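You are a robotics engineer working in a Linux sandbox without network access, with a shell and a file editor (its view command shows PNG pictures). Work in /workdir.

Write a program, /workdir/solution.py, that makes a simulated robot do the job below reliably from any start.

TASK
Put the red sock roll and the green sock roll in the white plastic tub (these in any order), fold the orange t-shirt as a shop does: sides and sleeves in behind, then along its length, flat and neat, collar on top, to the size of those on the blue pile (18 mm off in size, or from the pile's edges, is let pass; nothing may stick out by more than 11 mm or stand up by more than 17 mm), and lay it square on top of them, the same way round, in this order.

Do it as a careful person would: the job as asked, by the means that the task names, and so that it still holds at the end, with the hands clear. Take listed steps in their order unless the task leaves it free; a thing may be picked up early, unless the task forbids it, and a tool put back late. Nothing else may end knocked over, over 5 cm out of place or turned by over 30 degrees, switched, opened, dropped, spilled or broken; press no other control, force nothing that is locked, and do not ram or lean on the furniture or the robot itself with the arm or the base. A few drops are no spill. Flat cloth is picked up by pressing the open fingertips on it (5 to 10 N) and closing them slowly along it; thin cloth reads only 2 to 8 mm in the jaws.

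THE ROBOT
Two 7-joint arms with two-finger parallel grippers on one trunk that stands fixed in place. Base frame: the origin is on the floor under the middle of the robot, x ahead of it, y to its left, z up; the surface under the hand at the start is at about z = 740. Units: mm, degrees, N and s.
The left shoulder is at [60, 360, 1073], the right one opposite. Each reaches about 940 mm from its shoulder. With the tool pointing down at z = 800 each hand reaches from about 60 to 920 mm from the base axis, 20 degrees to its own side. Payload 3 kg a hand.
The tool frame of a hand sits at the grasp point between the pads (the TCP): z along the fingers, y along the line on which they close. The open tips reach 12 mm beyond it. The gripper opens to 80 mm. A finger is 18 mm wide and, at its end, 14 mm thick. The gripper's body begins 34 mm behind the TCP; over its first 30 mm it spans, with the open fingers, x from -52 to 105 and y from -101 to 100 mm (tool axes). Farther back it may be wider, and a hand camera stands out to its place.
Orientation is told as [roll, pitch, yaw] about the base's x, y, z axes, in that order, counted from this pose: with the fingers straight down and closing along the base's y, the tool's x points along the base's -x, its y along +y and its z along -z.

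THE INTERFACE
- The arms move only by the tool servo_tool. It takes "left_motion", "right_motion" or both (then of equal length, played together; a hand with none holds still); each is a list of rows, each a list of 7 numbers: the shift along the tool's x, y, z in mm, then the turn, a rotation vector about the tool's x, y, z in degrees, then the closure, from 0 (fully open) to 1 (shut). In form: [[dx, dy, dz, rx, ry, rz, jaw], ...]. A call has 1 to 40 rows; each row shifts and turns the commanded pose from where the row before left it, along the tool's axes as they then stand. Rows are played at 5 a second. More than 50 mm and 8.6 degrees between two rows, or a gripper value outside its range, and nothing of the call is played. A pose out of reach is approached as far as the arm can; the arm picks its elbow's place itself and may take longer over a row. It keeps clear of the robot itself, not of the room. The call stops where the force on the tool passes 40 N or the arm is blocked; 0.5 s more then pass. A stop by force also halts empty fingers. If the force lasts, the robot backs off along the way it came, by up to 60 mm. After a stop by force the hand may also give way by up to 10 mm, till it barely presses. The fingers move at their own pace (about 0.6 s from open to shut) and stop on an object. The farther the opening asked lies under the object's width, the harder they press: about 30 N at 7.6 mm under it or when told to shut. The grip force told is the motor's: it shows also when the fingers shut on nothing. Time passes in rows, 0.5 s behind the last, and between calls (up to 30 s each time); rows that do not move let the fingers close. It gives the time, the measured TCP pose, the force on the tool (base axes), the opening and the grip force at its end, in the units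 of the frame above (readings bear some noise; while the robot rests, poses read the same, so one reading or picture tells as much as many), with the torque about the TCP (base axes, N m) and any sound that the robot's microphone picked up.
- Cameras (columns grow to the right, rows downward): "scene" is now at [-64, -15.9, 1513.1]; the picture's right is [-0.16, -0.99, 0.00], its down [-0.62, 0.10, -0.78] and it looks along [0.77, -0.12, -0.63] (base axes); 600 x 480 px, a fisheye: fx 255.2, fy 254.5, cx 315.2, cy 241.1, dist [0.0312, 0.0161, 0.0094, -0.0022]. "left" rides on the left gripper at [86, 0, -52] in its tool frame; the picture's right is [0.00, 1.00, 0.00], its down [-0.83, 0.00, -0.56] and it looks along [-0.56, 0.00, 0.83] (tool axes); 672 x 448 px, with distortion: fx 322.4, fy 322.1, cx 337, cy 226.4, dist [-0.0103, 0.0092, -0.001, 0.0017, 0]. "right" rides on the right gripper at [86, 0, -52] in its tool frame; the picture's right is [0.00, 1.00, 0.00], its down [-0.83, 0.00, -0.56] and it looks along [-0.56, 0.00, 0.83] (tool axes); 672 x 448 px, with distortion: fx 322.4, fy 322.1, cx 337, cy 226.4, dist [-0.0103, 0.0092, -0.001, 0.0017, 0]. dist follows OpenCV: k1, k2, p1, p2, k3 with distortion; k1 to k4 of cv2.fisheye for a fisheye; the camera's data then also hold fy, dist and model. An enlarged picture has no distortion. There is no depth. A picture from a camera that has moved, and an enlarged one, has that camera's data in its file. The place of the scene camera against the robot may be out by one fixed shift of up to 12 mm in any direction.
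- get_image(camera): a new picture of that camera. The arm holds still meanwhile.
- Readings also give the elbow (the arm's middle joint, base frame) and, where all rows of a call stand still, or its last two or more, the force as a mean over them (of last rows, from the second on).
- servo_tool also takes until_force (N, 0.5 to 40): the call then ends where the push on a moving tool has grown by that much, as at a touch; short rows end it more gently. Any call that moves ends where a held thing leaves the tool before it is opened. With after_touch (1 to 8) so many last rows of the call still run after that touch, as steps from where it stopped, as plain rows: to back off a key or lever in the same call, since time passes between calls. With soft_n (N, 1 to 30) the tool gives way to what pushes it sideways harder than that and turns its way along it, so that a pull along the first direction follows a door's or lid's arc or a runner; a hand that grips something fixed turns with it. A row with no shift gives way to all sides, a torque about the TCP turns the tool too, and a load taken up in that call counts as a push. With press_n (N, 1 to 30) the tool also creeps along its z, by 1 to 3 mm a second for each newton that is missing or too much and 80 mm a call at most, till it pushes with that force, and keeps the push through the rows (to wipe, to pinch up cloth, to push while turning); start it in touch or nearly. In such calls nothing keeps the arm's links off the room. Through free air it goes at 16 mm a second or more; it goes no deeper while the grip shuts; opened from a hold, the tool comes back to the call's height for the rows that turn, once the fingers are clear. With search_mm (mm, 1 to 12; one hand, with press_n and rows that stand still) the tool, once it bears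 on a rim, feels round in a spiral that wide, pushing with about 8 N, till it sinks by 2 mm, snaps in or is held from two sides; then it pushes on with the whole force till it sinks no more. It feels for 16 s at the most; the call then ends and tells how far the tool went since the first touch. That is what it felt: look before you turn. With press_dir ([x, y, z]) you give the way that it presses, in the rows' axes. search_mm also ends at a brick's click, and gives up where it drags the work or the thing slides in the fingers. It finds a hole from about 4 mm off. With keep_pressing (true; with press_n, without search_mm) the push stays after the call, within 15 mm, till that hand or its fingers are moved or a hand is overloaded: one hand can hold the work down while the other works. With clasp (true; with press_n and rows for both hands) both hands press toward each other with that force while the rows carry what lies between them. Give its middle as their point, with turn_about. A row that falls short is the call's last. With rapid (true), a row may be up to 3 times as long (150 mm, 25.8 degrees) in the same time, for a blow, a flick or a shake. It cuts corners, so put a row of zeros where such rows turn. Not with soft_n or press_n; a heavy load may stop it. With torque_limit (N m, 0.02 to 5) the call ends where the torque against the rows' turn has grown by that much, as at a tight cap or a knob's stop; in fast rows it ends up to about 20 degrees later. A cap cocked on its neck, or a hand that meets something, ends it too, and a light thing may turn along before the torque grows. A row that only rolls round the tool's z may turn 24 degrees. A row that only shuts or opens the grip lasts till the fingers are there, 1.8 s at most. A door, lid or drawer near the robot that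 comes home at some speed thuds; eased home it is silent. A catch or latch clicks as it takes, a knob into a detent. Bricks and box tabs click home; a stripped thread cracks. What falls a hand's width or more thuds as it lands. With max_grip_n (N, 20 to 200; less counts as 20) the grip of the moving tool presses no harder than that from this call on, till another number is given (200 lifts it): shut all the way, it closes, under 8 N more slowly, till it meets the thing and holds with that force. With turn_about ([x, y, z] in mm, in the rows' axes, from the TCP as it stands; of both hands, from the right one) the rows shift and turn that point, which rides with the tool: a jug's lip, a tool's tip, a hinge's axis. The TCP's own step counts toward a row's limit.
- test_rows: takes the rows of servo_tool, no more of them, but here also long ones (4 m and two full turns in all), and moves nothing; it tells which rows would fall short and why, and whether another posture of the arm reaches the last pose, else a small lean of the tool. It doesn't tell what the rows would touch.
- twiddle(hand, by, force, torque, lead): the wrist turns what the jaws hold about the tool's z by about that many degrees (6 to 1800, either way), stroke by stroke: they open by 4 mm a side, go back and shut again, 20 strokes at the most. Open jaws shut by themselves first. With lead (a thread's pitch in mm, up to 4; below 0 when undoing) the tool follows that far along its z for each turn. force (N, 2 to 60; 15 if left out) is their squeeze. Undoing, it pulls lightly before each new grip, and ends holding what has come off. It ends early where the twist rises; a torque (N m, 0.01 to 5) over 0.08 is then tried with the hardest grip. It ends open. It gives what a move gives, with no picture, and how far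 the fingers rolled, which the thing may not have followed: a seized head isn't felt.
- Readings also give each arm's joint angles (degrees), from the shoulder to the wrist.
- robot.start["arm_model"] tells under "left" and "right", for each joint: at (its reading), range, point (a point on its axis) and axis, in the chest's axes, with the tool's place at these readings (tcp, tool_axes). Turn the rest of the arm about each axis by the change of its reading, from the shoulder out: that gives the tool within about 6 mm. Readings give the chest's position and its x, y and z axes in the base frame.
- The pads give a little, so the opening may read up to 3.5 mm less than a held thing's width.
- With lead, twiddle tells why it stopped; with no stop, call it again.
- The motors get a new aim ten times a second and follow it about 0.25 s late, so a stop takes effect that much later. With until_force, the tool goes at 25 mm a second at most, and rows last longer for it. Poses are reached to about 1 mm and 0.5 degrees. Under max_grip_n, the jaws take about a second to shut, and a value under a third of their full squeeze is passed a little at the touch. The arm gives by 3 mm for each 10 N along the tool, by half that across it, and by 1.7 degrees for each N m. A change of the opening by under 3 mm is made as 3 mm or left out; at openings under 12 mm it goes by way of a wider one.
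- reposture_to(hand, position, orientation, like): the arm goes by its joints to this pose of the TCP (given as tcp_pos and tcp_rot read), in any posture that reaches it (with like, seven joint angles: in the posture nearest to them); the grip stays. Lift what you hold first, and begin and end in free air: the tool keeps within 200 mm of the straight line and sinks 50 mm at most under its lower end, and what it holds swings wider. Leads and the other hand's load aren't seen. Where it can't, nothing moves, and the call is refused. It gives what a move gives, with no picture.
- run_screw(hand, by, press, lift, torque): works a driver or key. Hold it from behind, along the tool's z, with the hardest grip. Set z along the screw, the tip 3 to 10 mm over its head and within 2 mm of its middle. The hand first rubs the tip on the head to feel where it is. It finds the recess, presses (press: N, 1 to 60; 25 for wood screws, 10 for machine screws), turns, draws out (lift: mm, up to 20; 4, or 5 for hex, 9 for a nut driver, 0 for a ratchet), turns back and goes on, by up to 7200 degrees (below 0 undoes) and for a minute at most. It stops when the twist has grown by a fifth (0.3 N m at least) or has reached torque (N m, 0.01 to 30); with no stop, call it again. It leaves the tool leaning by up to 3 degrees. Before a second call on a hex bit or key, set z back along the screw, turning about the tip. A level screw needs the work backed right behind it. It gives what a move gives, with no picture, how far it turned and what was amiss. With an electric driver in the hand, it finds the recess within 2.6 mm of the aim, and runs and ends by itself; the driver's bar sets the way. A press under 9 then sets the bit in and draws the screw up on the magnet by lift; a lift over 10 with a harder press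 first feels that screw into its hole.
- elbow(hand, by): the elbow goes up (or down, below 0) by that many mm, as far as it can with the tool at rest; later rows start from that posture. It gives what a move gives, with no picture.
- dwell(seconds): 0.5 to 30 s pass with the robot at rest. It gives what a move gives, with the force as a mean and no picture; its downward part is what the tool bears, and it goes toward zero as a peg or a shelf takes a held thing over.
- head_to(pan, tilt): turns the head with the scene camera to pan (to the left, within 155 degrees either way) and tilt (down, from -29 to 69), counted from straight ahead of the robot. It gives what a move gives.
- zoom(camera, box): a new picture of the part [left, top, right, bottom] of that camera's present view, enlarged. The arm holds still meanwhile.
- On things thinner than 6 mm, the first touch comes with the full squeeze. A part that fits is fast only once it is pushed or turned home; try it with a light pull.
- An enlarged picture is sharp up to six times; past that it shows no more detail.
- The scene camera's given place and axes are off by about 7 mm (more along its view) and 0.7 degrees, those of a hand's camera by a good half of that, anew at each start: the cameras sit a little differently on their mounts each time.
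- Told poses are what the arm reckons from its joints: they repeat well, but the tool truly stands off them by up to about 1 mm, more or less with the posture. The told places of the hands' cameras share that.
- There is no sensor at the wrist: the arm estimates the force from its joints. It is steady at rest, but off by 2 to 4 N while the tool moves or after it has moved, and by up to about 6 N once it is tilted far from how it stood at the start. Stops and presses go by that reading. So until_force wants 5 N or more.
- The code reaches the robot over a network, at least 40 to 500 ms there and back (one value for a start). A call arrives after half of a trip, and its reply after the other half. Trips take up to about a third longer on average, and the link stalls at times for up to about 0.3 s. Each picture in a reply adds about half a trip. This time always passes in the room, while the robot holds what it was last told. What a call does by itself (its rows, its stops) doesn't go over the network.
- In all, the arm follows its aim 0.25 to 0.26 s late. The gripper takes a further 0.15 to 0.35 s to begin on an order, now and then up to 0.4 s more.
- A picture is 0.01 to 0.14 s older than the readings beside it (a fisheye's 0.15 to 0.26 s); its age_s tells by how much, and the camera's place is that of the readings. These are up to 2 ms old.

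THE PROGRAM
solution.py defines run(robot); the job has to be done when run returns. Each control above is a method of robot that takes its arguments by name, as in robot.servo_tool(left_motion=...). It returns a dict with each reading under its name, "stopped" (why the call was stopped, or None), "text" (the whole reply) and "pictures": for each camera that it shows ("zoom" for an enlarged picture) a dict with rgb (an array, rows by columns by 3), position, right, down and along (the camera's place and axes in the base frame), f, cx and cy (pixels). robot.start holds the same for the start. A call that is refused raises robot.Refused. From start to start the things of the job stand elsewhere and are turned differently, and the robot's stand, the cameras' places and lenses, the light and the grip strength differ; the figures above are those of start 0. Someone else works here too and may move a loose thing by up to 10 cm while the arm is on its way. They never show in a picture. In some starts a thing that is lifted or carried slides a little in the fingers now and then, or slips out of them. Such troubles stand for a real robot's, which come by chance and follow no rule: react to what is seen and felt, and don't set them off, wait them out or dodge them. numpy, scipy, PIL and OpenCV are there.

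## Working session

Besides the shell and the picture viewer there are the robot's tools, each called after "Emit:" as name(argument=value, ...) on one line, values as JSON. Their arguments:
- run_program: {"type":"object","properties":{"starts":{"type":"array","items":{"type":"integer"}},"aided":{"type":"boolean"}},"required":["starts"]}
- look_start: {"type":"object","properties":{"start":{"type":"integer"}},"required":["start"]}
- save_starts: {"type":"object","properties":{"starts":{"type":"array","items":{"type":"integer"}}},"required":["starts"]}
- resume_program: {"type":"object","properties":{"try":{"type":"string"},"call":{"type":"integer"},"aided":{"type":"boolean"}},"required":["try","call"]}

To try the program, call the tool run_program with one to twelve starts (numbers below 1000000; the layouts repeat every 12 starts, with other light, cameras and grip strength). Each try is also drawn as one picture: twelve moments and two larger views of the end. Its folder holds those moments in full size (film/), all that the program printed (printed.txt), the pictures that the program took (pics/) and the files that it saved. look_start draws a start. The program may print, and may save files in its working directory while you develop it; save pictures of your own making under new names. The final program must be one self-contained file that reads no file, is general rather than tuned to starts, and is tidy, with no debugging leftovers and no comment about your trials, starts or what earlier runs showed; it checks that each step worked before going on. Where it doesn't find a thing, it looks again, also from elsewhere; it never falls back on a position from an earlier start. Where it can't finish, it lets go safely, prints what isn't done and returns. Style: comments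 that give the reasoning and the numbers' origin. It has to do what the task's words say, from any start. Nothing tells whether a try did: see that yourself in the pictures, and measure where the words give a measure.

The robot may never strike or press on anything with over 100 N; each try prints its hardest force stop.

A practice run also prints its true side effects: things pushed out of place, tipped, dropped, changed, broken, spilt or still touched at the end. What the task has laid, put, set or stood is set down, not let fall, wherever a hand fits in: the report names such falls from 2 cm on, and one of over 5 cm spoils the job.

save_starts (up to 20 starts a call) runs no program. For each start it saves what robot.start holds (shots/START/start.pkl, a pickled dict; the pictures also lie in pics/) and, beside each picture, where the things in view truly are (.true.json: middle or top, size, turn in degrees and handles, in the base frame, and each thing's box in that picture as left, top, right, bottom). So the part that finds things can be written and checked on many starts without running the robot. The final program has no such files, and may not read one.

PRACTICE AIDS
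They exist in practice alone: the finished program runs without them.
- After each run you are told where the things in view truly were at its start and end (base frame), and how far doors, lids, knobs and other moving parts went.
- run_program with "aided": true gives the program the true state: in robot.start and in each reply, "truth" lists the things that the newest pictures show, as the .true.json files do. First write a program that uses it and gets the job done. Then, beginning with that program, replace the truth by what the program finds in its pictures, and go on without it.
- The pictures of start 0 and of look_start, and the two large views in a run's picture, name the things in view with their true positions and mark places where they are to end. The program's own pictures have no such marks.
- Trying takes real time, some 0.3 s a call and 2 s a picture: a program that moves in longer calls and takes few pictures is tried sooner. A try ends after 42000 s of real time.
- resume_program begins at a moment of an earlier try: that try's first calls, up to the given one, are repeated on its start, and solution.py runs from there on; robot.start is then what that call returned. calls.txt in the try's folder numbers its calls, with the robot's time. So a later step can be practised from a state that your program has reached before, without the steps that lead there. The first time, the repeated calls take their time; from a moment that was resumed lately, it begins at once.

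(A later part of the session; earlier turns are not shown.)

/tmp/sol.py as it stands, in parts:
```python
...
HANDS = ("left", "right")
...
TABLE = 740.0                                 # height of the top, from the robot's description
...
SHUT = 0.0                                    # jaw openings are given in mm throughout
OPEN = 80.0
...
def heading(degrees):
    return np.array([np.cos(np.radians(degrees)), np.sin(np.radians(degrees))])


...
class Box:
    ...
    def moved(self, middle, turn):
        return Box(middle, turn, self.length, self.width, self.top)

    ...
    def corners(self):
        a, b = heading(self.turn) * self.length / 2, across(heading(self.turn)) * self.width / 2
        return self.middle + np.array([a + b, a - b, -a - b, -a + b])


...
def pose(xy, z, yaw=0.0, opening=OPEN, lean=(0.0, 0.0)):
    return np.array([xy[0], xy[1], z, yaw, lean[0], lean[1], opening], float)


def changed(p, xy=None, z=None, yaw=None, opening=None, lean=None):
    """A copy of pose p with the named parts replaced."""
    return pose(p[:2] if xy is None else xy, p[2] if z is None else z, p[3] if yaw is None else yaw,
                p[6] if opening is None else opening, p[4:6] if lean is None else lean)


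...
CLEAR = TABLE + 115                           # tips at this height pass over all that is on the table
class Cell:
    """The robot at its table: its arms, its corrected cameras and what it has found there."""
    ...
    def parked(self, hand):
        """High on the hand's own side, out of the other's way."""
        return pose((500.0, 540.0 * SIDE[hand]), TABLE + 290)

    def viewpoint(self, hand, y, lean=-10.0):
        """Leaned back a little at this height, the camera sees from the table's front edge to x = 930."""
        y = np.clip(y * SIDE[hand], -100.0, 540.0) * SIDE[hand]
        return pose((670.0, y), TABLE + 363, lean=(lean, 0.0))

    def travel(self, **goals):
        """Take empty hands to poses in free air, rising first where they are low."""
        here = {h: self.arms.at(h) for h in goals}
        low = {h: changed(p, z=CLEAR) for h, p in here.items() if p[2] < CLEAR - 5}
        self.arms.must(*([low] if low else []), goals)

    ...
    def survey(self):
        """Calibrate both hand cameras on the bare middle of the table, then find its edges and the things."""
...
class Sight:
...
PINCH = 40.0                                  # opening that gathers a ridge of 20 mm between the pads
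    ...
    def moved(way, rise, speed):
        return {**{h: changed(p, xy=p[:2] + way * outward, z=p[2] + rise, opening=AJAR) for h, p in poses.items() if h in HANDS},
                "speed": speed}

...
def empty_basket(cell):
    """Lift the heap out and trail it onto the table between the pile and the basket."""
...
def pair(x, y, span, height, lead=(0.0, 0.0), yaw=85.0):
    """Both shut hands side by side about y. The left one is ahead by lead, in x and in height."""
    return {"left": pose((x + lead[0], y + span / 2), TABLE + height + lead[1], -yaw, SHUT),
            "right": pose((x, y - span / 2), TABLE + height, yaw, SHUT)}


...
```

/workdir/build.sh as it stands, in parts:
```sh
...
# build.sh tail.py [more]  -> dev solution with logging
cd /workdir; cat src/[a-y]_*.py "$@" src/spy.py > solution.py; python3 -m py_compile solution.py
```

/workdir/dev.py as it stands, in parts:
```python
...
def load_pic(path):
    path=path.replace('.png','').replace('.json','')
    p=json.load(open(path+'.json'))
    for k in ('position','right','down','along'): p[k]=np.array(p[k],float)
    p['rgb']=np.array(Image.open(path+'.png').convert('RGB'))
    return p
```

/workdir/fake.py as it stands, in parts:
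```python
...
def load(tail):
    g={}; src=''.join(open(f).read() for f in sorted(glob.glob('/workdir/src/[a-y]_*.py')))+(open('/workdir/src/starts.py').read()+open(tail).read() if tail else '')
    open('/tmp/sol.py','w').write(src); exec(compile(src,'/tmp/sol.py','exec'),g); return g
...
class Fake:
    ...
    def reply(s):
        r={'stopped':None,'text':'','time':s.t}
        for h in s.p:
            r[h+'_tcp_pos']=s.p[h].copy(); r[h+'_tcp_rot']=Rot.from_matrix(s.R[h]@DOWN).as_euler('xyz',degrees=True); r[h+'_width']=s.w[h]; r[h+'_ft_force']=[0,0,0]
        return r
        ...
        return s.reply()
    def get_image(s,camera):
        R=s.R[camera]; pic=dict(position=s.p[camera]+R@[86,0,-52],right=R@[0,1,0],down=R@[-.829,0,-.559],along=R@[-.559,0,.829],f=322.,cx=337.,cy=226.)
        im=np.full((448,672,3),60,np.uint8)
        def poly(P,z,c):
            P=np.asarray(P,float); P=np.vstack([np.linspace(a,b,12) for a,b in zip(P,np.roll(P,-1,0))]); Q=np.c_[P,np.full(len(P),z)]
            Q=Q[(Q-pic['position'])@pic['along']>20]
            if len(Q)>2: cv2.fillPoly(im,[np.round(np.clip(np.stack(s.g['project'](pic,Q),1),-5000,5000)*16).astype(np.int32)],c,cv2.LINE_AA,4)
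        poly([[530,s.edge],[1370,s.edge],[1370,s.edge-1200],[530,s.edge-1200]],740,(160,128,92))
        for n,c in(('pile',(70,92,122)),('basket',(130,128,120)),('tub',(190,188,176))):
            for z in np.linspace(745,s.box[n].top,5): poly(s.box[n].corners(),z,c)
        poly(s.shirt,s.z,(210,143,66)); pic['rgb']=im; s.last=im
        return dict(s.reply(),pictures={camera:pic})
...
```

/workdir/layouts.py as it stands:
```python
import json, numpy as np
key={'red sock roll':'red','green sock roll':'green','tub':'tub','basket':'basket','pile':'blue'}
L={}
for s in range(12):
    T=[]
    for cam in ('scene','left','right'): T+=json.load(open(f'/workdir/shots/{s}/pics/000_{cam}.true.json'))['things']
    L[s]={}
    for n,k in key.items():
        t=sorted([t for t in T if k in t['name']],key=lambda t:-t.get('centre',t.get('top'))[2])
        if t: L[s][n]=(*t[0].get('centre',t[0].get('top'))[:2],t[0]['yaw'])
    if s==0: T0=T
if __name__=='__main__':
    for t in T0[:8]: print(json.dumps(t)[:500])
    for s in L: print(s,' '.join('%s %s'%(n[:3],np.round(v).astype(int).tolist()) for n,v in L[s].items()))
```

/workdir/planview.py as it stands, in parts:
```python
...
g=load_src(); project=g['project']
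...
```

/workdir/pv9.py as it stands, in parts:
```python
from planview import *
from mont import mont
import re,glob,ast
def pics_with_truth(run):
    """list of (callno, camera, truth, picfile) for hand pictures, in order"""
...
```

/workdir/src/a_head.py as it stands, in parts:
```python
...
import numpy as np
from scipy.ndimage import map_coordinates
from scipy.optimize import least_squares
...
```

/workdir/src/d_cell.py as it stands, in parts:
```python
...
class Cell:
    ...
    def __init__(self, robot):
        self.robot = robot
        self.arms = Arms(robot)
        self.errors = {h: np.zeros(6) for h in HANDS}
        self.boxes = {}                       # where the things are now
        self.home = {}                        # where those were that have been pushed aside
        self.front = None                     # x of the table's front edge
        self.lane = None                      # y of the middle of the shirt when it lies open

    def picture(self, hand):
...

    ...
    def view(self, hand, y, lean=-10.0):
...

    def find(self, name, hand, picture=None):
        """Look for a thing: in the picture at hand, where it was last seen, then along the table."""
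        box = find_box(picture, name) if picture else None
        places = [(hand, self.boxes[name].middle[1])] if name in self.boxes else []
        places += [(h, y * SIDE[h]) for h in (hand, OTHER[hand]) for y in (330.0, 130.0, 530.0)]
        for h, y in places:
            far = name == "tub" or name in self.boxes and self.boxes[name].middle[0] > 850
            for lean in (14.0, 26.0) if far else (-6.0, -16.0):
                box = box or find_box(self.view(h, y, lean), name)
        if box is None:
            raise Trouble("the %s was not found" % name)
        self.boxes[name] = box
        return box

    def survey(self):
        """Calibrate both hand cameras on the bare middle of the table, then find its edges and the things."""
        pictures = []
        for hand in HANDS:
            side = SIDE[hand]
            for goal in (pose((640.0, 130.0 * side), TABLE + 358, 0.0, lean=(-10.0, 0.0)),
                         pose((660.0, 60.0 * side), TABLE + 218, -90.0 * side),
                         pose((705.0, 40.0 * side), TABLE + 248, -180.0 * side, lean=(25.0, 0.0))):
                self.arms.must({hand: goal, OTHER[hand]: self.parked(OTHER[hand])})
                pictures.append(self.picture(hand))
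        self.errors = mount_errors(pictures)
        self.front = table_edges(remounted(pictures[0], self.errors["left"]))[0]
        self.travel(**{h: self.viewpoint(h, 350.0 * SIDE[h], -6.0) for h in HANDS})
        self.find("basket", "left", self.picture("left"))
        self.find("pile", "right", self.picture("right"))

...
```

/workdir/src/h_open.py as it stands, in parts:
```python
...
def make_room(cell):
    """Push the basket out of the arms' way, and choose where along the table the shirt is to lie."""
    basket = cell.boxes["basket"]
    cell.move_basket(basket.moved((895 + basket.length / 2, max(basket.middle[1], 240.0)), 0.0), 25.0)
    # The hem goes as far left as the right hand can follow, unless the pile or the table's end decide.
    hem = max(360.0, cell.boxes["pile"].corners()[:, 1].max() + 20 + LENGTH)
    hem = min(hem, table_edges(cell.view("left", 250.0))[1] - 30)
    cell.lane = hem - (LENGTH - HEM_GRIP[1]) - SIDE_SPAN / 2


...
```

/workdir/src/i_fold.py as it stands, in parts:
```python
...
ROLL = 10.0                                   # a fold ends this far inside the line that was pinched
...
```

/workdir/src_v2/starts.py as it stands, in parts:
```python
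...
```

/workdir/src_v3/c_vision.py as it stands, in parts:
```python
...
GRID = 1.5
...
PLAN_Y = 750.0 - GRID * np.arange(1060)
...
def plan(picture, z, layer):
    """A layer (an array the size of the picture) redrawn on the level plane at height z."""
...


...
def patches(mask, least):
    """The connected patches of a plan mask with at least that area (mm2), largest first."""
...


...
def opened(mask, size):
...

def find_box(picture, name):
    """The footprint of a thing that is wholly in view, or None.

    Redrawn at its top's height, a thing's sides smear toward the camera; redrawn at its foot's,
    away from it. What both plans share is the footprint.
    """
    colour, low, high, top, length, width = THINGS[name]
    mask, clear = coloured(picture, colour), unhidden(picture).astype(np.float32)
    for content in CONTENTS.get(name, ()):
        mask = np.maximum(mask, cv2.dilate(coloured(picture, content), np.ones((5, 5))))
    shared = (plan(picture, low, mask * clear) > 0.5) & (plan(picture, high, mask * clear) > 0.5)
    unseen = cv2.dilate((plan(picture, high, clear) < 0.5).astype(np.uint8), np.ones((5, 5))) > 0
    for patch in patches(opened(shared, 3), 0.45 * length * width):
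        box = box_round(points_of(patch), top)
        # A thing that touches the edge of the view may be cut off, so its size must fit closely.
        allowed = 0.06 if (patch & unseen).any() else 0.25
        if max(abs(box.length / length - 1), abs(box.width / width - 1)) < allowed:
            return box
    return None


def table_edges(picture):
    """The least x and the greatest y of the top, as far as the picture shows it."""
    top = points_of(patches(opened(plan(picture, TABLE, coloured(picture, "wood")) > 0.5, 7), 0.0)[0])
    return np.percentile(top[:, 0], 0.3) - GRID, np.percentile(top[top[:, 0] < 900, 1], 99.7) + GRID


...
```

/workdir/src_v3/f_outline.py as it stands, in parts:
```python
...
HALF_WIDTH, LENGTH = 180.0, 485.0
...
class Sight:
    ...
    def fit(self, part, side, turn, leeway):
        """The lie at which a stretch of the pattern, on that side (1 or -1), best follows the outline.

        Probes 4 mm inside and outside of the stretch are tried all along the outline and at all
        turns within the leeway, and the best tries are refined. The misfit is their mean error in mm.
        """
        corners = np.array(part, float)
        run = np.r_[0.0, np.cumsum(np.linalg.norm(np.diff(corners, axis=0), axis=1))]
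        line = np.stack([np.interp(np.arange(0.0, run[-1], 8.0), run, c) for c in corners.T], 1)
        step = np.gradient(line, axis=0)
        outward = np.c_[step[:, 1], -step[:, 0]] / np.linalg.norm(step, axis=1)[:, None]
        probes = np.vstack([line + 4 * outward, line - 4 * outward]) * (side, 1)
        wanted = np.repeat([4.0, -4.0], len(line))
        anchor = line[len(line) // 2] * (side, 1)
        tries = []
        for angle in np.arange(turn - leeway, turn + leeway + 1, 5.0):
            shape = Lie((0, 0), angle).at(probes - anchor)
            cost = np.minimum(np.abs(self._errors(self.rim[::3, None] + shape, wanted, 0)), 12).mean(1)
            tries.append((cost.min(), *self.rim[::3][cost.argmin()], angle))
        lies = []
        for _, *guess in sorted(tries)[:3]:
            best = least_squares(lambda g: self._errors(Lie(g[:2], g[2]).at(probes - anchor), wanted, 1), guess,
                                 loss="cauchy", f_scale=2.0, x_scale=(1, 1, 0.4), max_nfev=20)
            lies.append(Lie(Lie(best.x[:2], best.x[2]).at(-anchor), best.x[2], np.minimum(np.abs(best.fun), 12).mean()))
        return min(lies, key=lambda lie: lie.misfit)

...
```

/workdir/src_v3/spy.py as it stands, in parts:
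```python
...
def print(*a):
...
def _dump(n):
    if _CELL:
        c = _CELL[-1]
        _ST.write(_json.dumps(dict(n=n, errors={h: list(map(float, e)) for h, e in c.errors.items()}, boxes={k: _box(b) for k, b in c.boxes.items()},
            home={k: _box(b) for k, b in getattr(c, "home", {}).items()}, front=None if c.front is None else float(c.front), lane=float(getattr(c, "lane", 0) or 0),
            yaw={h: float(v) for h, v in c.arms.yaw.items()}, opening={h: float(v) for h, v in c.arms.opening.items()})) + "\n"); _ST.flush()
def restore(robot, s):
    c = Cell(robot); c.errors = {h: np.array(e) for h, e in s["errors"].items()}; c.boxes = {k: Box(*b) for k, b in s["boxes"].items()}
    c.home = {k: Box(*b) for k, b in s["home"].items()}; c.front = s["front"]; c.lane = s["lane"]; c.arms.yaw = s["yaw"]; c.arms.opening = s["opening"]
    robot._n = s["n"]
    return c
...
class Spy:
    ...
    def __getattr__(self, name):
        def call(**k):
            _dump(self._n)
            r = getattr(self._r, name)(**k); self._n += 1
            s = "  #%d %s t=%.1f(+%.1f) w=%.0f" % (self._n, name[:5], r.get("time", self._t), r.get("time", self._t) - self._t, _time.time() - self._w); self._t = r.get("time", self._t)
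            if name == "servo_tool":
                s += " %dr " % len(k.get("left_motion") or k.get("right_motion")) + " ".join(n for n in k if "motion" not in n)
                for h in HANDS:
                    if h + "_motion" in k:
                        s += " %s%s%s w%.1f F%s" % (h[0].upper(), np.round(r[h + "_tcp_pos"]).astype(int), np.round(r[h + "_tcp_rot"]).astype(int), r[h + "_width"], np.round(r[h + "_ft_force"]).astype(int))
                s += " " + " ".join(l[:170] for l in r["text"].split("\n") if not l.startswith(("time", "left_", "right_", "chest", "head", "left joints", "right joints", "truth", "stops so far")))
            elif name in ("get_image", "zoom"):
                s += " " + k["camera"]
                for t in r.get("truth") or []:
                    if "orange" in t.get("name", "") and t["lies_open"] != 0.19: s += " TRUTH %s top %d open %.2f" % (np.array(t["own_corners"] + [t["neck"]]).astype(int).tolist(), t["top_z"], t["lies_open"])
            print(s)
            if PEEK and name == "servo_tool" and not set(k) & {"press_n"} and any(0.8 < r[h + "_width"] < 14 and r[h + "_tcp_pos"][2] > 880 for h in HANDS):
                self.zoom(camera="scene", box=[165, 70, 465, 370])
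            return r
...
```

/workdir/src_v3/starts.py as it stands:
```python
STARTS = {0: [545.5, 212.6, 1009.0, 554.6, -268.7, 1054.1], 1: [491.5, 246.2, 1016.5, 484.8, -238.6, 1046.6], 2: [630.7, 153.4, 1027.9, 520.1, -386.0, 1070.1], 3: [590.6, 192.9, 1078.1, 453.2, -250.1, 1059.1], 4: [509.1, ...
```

View /workdir/view/a.png

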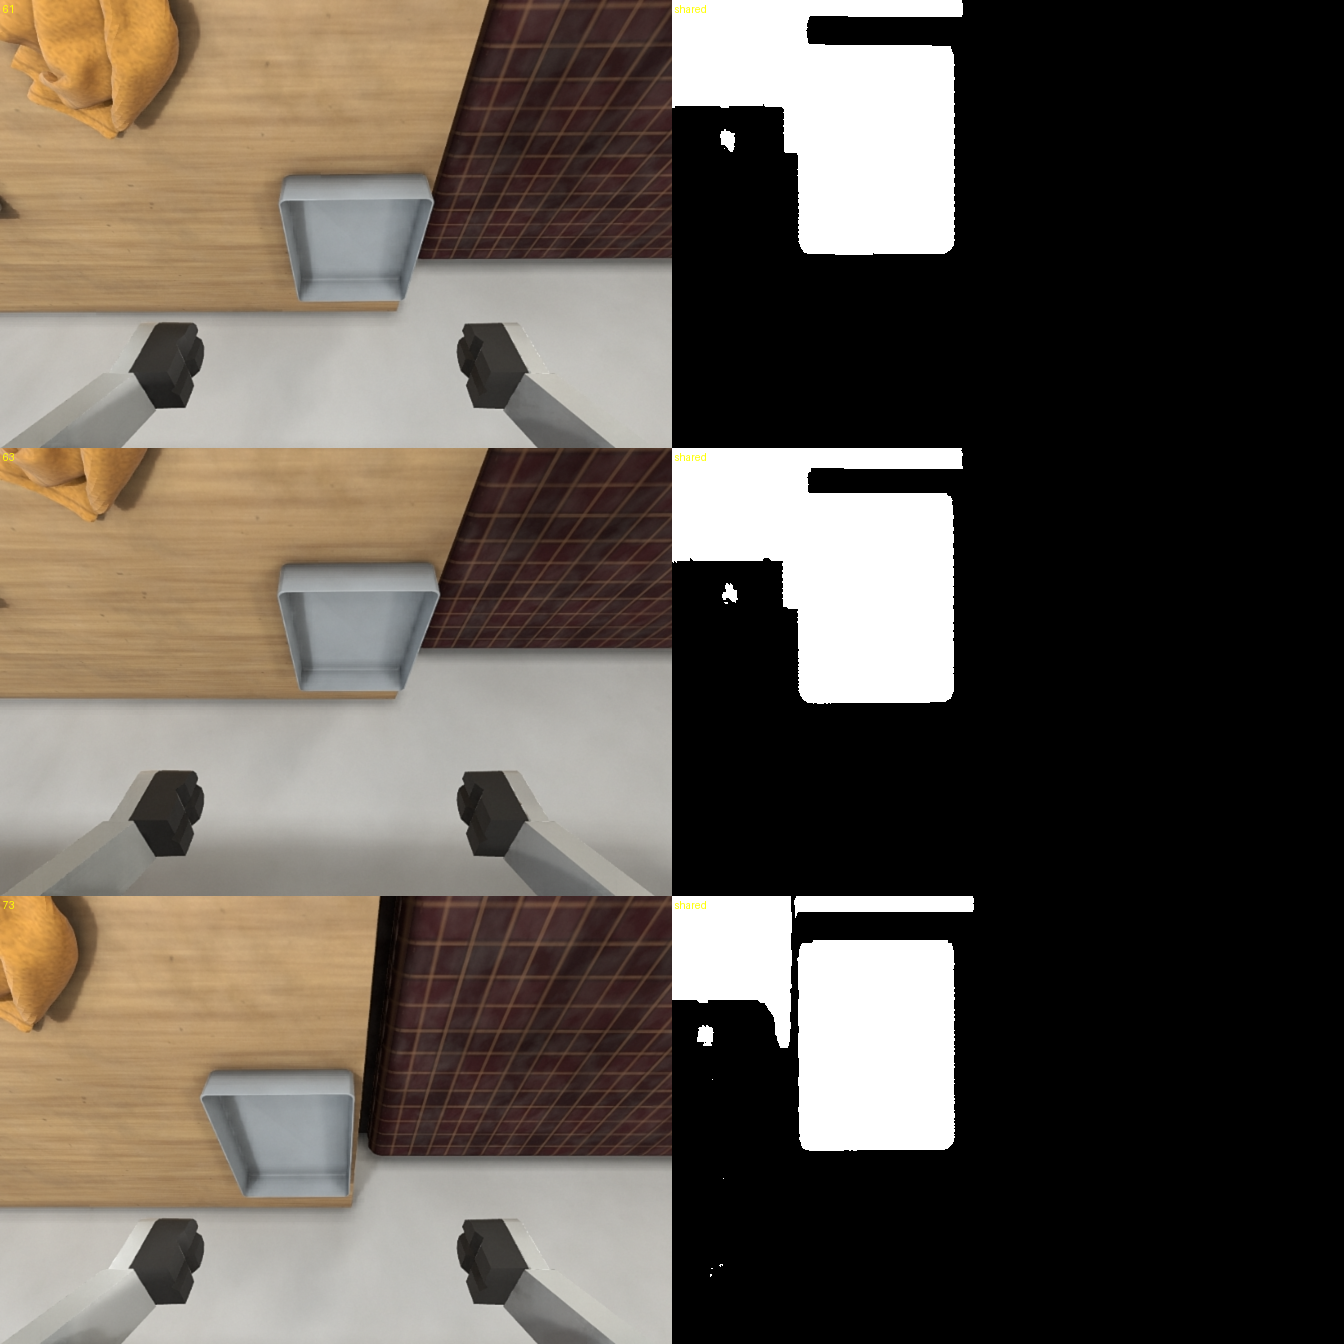

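```bash
cd /workdir; cp -r src src_v4
python3 - <<'E'
def sub(p,a,b):
    s=open(p).read(); assert s.count(a)==1,(p,a,s.count(a)); open(p,'w').write(s.replace(a,b))
sub('src/c_vision.py','def find_box(picture, name):','def find_box(picture, name, left_edge=np.inf):')
sub('src/c_vision.py','''    away from it. What both plans share is the footprint.
''','''    away from it. What both plans share is the footprint. Past the table's left edge lies the room,
    which is as grey as the basket.
''')
sub('src/c_vision.py','''(plan(picture, high, mask * clear) > 0.5)
    unseen = cv2.dilate((plan(picture, high, clear) < 0.5).astype(np.uint8), np.ones((5, 5))) > 0
''','''(plan(picture, high, mask * clear) > 0.5) & (PLAN_Y < left_edge)
    unseen = np.minimum(plan(picture, low, clear), plan(picture, high, clear)) < 0.5
    unseen = cv2.dilate(unseen.astype(np.uint8), np.ones((5, 5))) > 0
''')
sub('src/d_cell.py','''        self.front = None                     # x of the table's front edge
''','''        self.front = None                     # x of the table's front edge
        self.left_edge = np.inf               # y of its left edge
''')
sub('src/d_cell.py','box = find_box(picture, name) if picture else None','box = find_box(picture, name, self.left_edge) if picture else None')
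sub('src/d_cell.py','box = box or find_box(self.view(h, y, lean), name)','box = box or find_box(self.view(h, y, lean), name, self.left_edge)')
sub('src/d_cell.py','''        self.find("basket", "left", self.picture("left"))
''','''        picture = self.picture("left")
        self.left_edge = table_edges(picture)[1]
        self.find("basket", "left", picture)
''')
sub('src/h_open.py','''    hem = max(360.0, cell.boxes["pile"].corners()[:, 1].max() + 20 + LENGTH)
    hem = min(hem, table_edges(cell.view("left", 250.0))[1] - 30)
''','''    hem = min(max(360.0, cell.boxes["pile"].corners()[:, 1].max() + 20 + LENGTH), cell.left_edge - 30)
''')
sub('src/f_outline.py','anchor = line[len(line) // 2] * (side, 1)','anchor = line[len(line) // 4] * (side, 1)')
sub('src/spy.py','''np.round(r[h + "_ft_force"]).astype(int))
''','''np.round(r[h + "_ft_force"]).astype(int)) + " e%s" % np.round(r[h + "_elbow"]).astype(int)
''')
sub('src/spy.py','''            elif name in ("get_image", "zoom"):''','''            elif name in ("elbow", "reposture_to"):
                h = k["hand"]; s += " %s %s%s e%s q%s " % (h, np.round(r[h + "_tcp_pos"]).astype(int), np.round(r[h + "_tcp_rot"]).astype(int), np.round(r[h + "_elbow"]).astype(int), np.round(r[h + "_joint angles"]).astype(int))
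                s += " ".join(l[:170] for l in r["text"].split("\\n") if not l.startswith(("time", "left_", "right_", "chest", "head", "left joints", "right joints", "truth", "stops so far")))
            elif name in ("get_image", "zoom"):''')
sub('src/spy.py','''front=None if c.front is None else float(c.front),''','''front=None if c.front is None else float(c.front), left_edge=float(min(c.left_edge, 9999)),''')
sub('src/spy.py','''c.front = s["front"];''','''c.front = s["front"]; c.left_edge = s.get("left_edge", 9999);''')
E
python3 - <<'E'
import pickle
s=pickle.load(open('/workdir/shots/0/start.pkl','rb')); print(list(s.keys())); print(s['text'][:900])
E
python3 - <<'E'
from pv9 import *
import json
for s in range(12):
    run='runs/011_start%d'%s; P=pics_with_truth(run)
    n,c,t,f=[p for p in P if p[1]=='left'][3]
    p=load_pic(f); e=g['table_edges'](p); print(s,n,np.round(e),end=' ')
    for n,c,t,f in P:
        if c=='left' and 56<n<75 and s in(0,1,6,10):
            b=g['find_box'](load_pic(f),'basket',e[1]); print(n,None if b is None else (np.round(b.middle),round(b.turn),round(b.length),round(b.width)),end='; ')
    print()
E
```

```text
['stopped', 'text', 'time', 'left_tcp_pos', 'left_tcp_rot', 'left_ft_force', 'left_torque', 'left_width', 'left_gripper_force', 'left_joint angles', 'left_elbow', 'right_tcp_pos', 'right_tcp_rot', 'right_ft_force', 'right_torque', 'right_width', 'right_gripper_force', 'right_joint angles', 'right_elbow', 'chest position', 'chest axes', 'head pan, tilt', 'pictures', 'arm_model']
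time: 0.0
left_tcp_pos: [545.5, 212.6, 1009.0]
left_tcp_rot: [0.0, 0.0, 0.0]
left_ft_force: [0.0, 0.0, 0.0]
left_torque: [0.0, 0.0, 0.0]
left_width: 80.1
left_gripper_force: 0.0
left_joint angles: [11.3, -2.5, 5.5, 131.3, 0.3, 51.2, 16.7]
left_elbow: [125.0, 338.9, 1391.8]
right_tcp_pos: [554.6, -268.7, 1054.1]
right_tcp_rot: [0.0, 0.0, 0.0]
right_ft_force: [0.0, 0.0, 0.0]
right_torque: [0.0, 0.0, 0.0]
right_width: 80.1
right_gripper_force: 0.1
right_joint angles: [5.8, -6.5, 4.5, 128.8, 0.6, 57.8, 10.0]
right_elbow: [105.1, -348.9, 1396.0]
chest position: [0.1, 0.2, 1072.9]
chest axes: [[1.0, 0.0, 0.0], [0.0, 1.0, 0.0], [0.0, 0.0, 1.0]]
head pan, tilt: [-9.0, 39.0]
0 15 [540. 530.] 61 None; 66 None; 71 None; 73 (array([754., 365.]), -8, 315, 241); 
1 15 [538. 536.] 61 None; 66 None; 71 None; 73 (array([748., 330.]), -4, 305, 233); 
2 15 [541. 387.] 
3 15 [538. 486.] 
4 15 [538. 430.] 
5 15 [538. 483.] 
6 15 [536. 675.] 61 None; 66 None; 70 (array([750., 572.]), 14, 308, 234); 72 (array([751., 563.]), 14, 307, 221); 
7 15 [540. 532.] 
8 15 [540. 580.] 
9 15 [540. 477.] 
10 15 [540. 456.] 61 None; 63 None; 65 None; 67 None; 69 None; 71 None; 73 None; 
11 15 [538. 382.] 
```

```bash
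cd /workdir; cat > ed.py <<'E'
def sub(p,a,b):
    s=open(p).read(); assert s.count(a)==1,(p,a,s.count(a)); open(p,'w').write(s.replace(a,b))
E
python3 - <<'E'
from ed import sub
sub('src/c_vision.py','np.percentile(top[top[:, 0] < 900, 1], 99.7) + GRID','np.percentile(top[:, 1], 99.85) + GRID')
from pv9 import *
from layouts import L
for s in range(12):
    run='runs/011_start%d'%s; P=pics_with_truth(run)
    n,c,t,f=[p for p in P if p[1]=='left'][3]
    p=load_pic(f); e=g['table_edges'](p); print(s,n,np.round(e),L[s].get('pile',(0,-334))[1]+910,end=' ')
    for n,c,t,f in P:
        if c=='left' and 56<n<75 and s in(0,1,6,10):
            b=g['find_box'](load_pic(f),'basket',e[1]); print(n,None if b is None else (np.round(b.middle),round(b.turn),round(b.length),round(b.width)),end='; ')
    print()
E
```

```text
0 15 [540. 530.] 521.0 61 None; 66 None; 71 None; 73 (array([754., 365.]), -8, 315, 241); 
1 15 [538. 536.] 536.0 61 None; 66 None; 71 None; 73 (array([748., 330.]), -4, 305, 233); 
2 15 [541. 386.] 384.0 
3 15 [538. 486.] 483.0 
4 15 [538. 430.] 428.0 
5 15 [538. 483.] 496.0 
6 15 [536. 675.] 695.0 61 None; 66 None; 70 (array([750., 572.]), 14, 308, 234); 72 (array([751., 563.]), 14, 307, 221); 
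7 15 [540. 531.] 516.0 
8 15 [540. 580.] 595.0 
9 15 [540. 480.] 479.0 
10 15 [540. 574.] 576 61 (array([1080.,  444.]), 0, 382, 260); 63 (array([1079.,  444.]), 0, 384, 259); 65 None; 67 (array([1079.,  450.]), 0, 382, 247); 69 (array([1052.,  450.]), 0, 326, 248); 71 (array([1080.,  450.]), 0, 382, 247); 73 (array([1046.,  445.]), 0, 316, 237); 
11 15 [538. 382.] 400.0 
```

```bash
cd /workdir; python3 - <<'E'
from ed import sub
sub('src/c_vision.py','''    for patch in patches(opened(shared, 3), 0.45 * length * width):
''','''    for patch in patches(opened(binary_fill_holes(shared), 19 if name == "basket" else 3), 0.45 * length * width):
''')
sub('src/a_head.py','from scipy.ndimage import map_coordinates','from scipy.ndimage import binary_fill_holes, map_coordinates')
from pv9 import *
for s in range(12):
    run='runs/011_start%d'%s; P=pics_with_truth(run)
    n,c,t,f=[p for p in P if p[1]=='left'][3]
    p=load_pic(f); e=g['table_edges'](p); print(s,end=' ')
    for n,c,t,f in P:
        if c=='left' and 14<n<75:
            b=g['find_box'](load_pic(f),'basket',e[1]); print(n,None if b is None else '%d,%d %d %dx%d'%(*b.middle,b.turn,b.length,b.width),end='; ')
    print()
E
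```

```text
0 15 725,366 -8 314x239; 52 726,366 -8 314x239; 56 726,366 -8 315x240; 61 None; 66 None; 71 None; 73 753,364 -8 314x240; 
1 15 737,332 -3 304x231; 52 737,331 -4 304x231; 56 737,330 -4 304x231; 61 None; 66 None; 71 None; 73 747,330 -4 304x232; 
2 15 701,204 2 307x233; 52 702,203 2 307x232; 56 702,202 2 307x233; 61 900,209 1 306x231; 66 936,211 0 305x229; 71 1036,215 0 307x229; 73 1038,215 0 308x232; 
3 15 703,300 0 301x228; 62 703,298 0 301x228; 66 703,298 0 301x229; 71 975,304 1 303x229; 
4 15 722,267 -11 311x235; 52 722,267 -11 311x236; 56 722,267 -11 311x236; 61 1052,229 -1 319x237; 66 1054,229 -1 320x237; 71 1055,230 -1 318x238; 73 1056,230 -1 317x237; 
5 15 731,261 -8 314x237; 52 732,262 -7 314x237; 56 731,263 -8 313x238; 61 1047,231 0 321x237; 66 1049,231 0 319x237; 71 1050,231 -1 320x237; 73 1053,231 0 319x238; 
6 15 709,462 -3 306x232; 52 709,463 -3 307x232; 56 709,463 -3 308x233; 61 None; 66 None; 70 749,571 14 306x233; 72 751,562 14 306x220; 
7 15 731,316 -6 313x237; 52 731,316 -6 314x237; 56 731,317 -6 313x237; 61 877,305 -4 314x236; 66 1045,297 0 315x238; 68 1048,297 0 315x237; 72 668,42 -61 239x183; 
8 15 734,397 3 308x233; 52 734,398 3 308x233; 56 734,397 3 308x233; 61 1050,411 0 318x234; 63 None; 67 None; 72 None; 
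9 15 723,307 5 305x230; 61 723,307 5 305x230; 65 723,307 5 305x230; 70 1052,328 0 314x232; 72 1046,324 0 308x223; 
10 15 717,409 8 310x234; 52 717,409 8 310x234; 56 717,409 8 310x235; 61 1052,450 0 328x247; 63 1051,450 0 328x245; 65 None; 67 1079,450 0 382x245; 69 1051,449 0 323x247; 71 1079,450 0 382x247; 73 1046,444 0 316x235; 
11 15 718,231 -3 302x229; 52 719,228 -3 304x230; 56 719,228 -3 304x230; 61 1016,206 0 307x230; 66 1043,207 0 307x231; 71 1045,207 0 306x231; 73 1042,207 0 306x229; 
```

```bash
cd /workdir; python3 - <<'E'
from ed import sub
sub('src/c_vision.py','allowed = 0.06 if (patch & unseen).any() else 0.25','allowed = 0.06 if (patch & unseen).any() else 0.15 if name == "basket" else 0.25')
E
cat > src/x9.py <<'E'


def which(robot):
    return min(STARTS, key=lambda n: np.linalg.norm(np.array(STARTS[n]) - np.r_[robot.start["left_tcp_pos"], robot.start["right_tcp_pos"]]))

def stroke(cell, style, goal):
    arms, box = cell.arms, cell.boxes["basket"]; push = goal.middle[0] > box.middle[0]
    def contact(b, play, z=0.0):
        beyond, lean = (-4 - play, 0.0 if style == "D" else 18.0) if push else (20 + play, 0.0)
        if push and style == "D": beyond -= 5
        along = heading(b.turn)
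        return pose(b.middle + (beyond - b.length / 2) * along, b.top - 22 + z, b.turn, OPEN, lean * along)
    z0, z1 = (-6, 3) if style == "C" and push else (0, 0)
    start = contact(box, 18.0, z0)
    cell.travel(left=changed(start, z=CLEAR))
    if not arms.go({"left": changed(start, z=box.top + 12), "speed": 30}, {"left": start, "speed": 14}): return
    opt = {"B": dict(until_force=12), "F": dict(soft_n=4)}.get(style, {}) if push else {}
    legs = [{"left": contact(box, 0.0, z0), "speed": 9}]; stops = 0
    speed = 10 if style == "G" else 22
    while stops < 6 and not arms.go(*legs, {"left": contact(goal, 0.0, z1), "speed": speed}, **opt):
        stops += 1; legs = []
    arms.go({"left": contact(goal, 12.0, z1)})
    cell.boxes["basket"] = goal
    b = cell.find("basket", "left")
    print("STROKE", "push" if push else "pull", style, "stops", stops, "goal", goal.middle, round(goal.turn), "got", b.middle, round(b.turn))

def arms_test(cell, n):
    arms = cell.arms; robot = cell.robot; up = 90
    P = lambda x, y, z, yaw, o=SHUT, lean=(0, 0): pose((x, y), z, yaw, o, lean)
    def go(**k): arms.go(k)
    go(left=cell.parked("left"), right=cell.viewpoint("right", -120)); go(right=P(666, -182, 850, 104))
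    go(right=P(700, 100, 1350, 55)); go(right=P(600, -210, 1000, 55)); go(left=cell.viewpoint("left", 150)); go(left=P(641, 122, 850, -111))
    arms.go(pair(720, 40, 520, 420), pair(490, 60, 520, 400), pair(490, 60, 520, 270), pair(825, 70, 500, 110))
    go(right=cell.viewpoint("right", -30)); go(right=P(578, 26, 850, 40))
    arms.go(pair(620, 134, 424, 410), pair(470, 134, 424, 200), pair(830, 134, 424, 110))
    go(left=cell.viewpoint("left", 110), right=cell.parked("right"))
    arms.go(pair(680, 134, 424, 110, yaw=90), pair(470, 134, 424, 380, yaw=90), pair(800, 134, 424, 110, yaw=90), pair(900, 134, 424, 380, yaw=90), pair(570, 134, 424, 110, yaw=90))
    go(left=cell.viewpoint("left", 110), right=cell.parked("right"))
    arms.go(pair(780, 134, 424, 110, yaw=90), pair(620, 134, 424, 200, yaw=90), pair(780, 134, 424, 110, yaw=90))
    go(left=cell.viewpoint("left", 110), right=cell.parked("right"))
    go(right=cell.viewpoint("right", -500)); go(right=P(655, -520, 860, 86, OPEN, (0, 15))); go(right=cell.viewpoint("right", -260))
    def reset():
        for h in HANDS:
            if n % 2: arms.now = robot.elbow(hand=h, by=200)
            else: arms.now = robot.reposture_to(hand=h, position=list(arms.now[h + "_tcp_pos"]), orientation=list(arms.now[h + "_tcp_rot"]), like=[0, 20, 0, 100, 0, 60, 0])
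    y = (115, 155)[n // 6]; far, near = np.array([756.0, y]), np.array([579.0, y]); turn = 0.0; span = 177
    if n % 3 != 2: reset()
    cell.travel(right=pose(near - (20, 150), CLEAR + 60, turn, PINCH, 20 * heading(turn)), left=pose(far + (0, 110), CLEAR + 60, turn - 180, PINCH))
    if n % 3 != 0: reset()
    def at(middle, z, angle, speed):
        half = span / 2 * heading(angle)
        return {"left": pose(middle + half, z, angle - 180, SHUT), "right": pose(middle - half, z, angle, SHUT, 20 * heading(angle)), "speed": speed}
    here = (far + near) / 2
    print("ARMS grip", arms.go(at(here, TABLE + 85, 0, 47)))
    last = np.array([572.0, y - 365]); touch = last + (250, 0)
    print("ARMS turn", arms.go(*(at(here + (touch - here) * k, 1035, 90 * k, 40) for k in np.linspace(0, 1, 5))))
    print("ARMS lay", arms.go(at(touch, 1003, 90, 26), at(last + (40, 0), 850, 90, 26)))

def run(robot):
    cell = Cell(robot); arms = cell.arms; n = which(robot)
    try:
        cell.survey()
        empty_basket(cell)
        home = cell.boxes["basket"]; far = home.moved((895 + home.length / 2, max(home.middle[1] - 20, 240.0)), 0.0)
        styles = "ABCDFG"
        for k in range(6):
            stroke(cell, styles[(k + n) % 6], far)
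            if k < 5: stroke(cell, "A", home)
    except Trouble as t:
        print("TROUBLE", t)
    try:
        arms_test(cell, n)
    except (Trouble, robot.Refused) as t:
        print("TROUBLE", t)
E
./build.sh src/starts.py src/x9.py; sed -i "s/r\[h+'_ft_force'\]=\[0,0,0\]/r[h+'_ft_force']=[0,0,0]; r[h+'_elbow']=[0,0,0]/" fake.py; python3 - <<'E'
from ed import sub
sub('fake.py',"    def get_image(s,camera):","    def elbow(s,**k): return s.reply()\n    def reposture_to(s,**k): return s.reply()\n    def get_image(s,camera):")
E
python3 fake.py src/x9.py 3 2>&1 | grep -v "body left" | head -40
```

```text
===== 3
TROUBLE the basket was not found
  !! hands 231 [756. 170. 882.] [565.  40. 881.]
  !! hands 197 [756. 143. 859.] [570.  78. 859.]
  !! hands 181 [756. 115. 837.] [575. 115. 836.]
ARMS grip True
  !! hands 181 [756. 115. 872.] [575. 115. 871.]
  !! hands 181 [756. 115. 907.] [575. 115. 906.]
  !! hands 181 [756. 115. 942.] [575. 115. 941.]
  !! hands 181 [756. 115. 977.] [575. 115. 976.]
  !! hands 181 [ 756.  115. 1012.] [ 575.  115. 1011.]
  !! hands 181 [ 756.  115. 1047.] [ 575.  115. 1046.]
  !! hands 179 [ 764.  101. 1047.] [ 586.   83. 1046.]
  !! hands 178 [ 772.   86. 1047.] [ 598.   52. 1046.]
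  !! hands 178 [ 780.   72. 1047.] [ 609.   20. 1046.]
  !! hands 180 [ 787.   58. 1047.] [ 621.  -12. 1046.]
  !! hands 177 [ 791.   43. 1047.] [ 635.  -42. 1046.]
  !! hands 177 [ 796.   27. 1047.] [ 650.  -72. 1046.]
  !! hands 177 [ 800.   12. 1047.] [ 665. -103. 1046.]
  !! hands 180 [ 804.   -3. 1047.] [ 679. -133. 1046.]
  !! hands 178 [ 806.  -21. 1046.] [ 696. -161. 1046.]
  !! hands 177 [ 808.  -39. 1046.] [ 714. -189. 1046.]
  !! hands 179 [ 810.  -57. 1046.] [ 731. -216. 1046.]
  !! hands 182 [ 812.  -74. 1046.] [ 748. -244. 1046.]
  !! hands 180 [ 813.  -91. 1045.] [ 763. -264. 1046.]
  !! hands 180 [ 813. -107. 1045.] [ 778. -284. 1046.]
  !! hands 181 [ 814. -124. 1045.] [ 792. -303. 1046.]
  !! hands 183 [ 814. -140. 1044.] [ 807. -323. 1046.]
  !! hands 186 [ 815. -157. 1043.] [ 822. -343. 1046.]
ARMS turn True
  !! hands 186 [ 815. -157. 1027.] [ 822. -343. 1030.]
  !! hands 186 [ 815. -157. 1011.] [ 822. -343. 1014.]
  !! hands 186 [ 794. -157.  997.] [ 801. -343.  999.]
  !! hands 185 [ 774. -157.  982.] [ 780. -343.  984.]
  !! hands 185 [ 754. -158.  967.] [ 759. -343.  968.]
  !! hands 184 [ 733. -158.  952.] [ 738. -343.  953.]
  !! hands 184 [ 713. -159.  938.] [ 717. -343.  938.]
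  !! hands 183 [ 693. -159.  923.] [ 696. -343.  922.]
  !! hands 183 [ 673. -160.  908.] [ 675. -343.  907.]
  !! hands 182 [ 652. -160.  892.] [ 654. -343.  892.]
```

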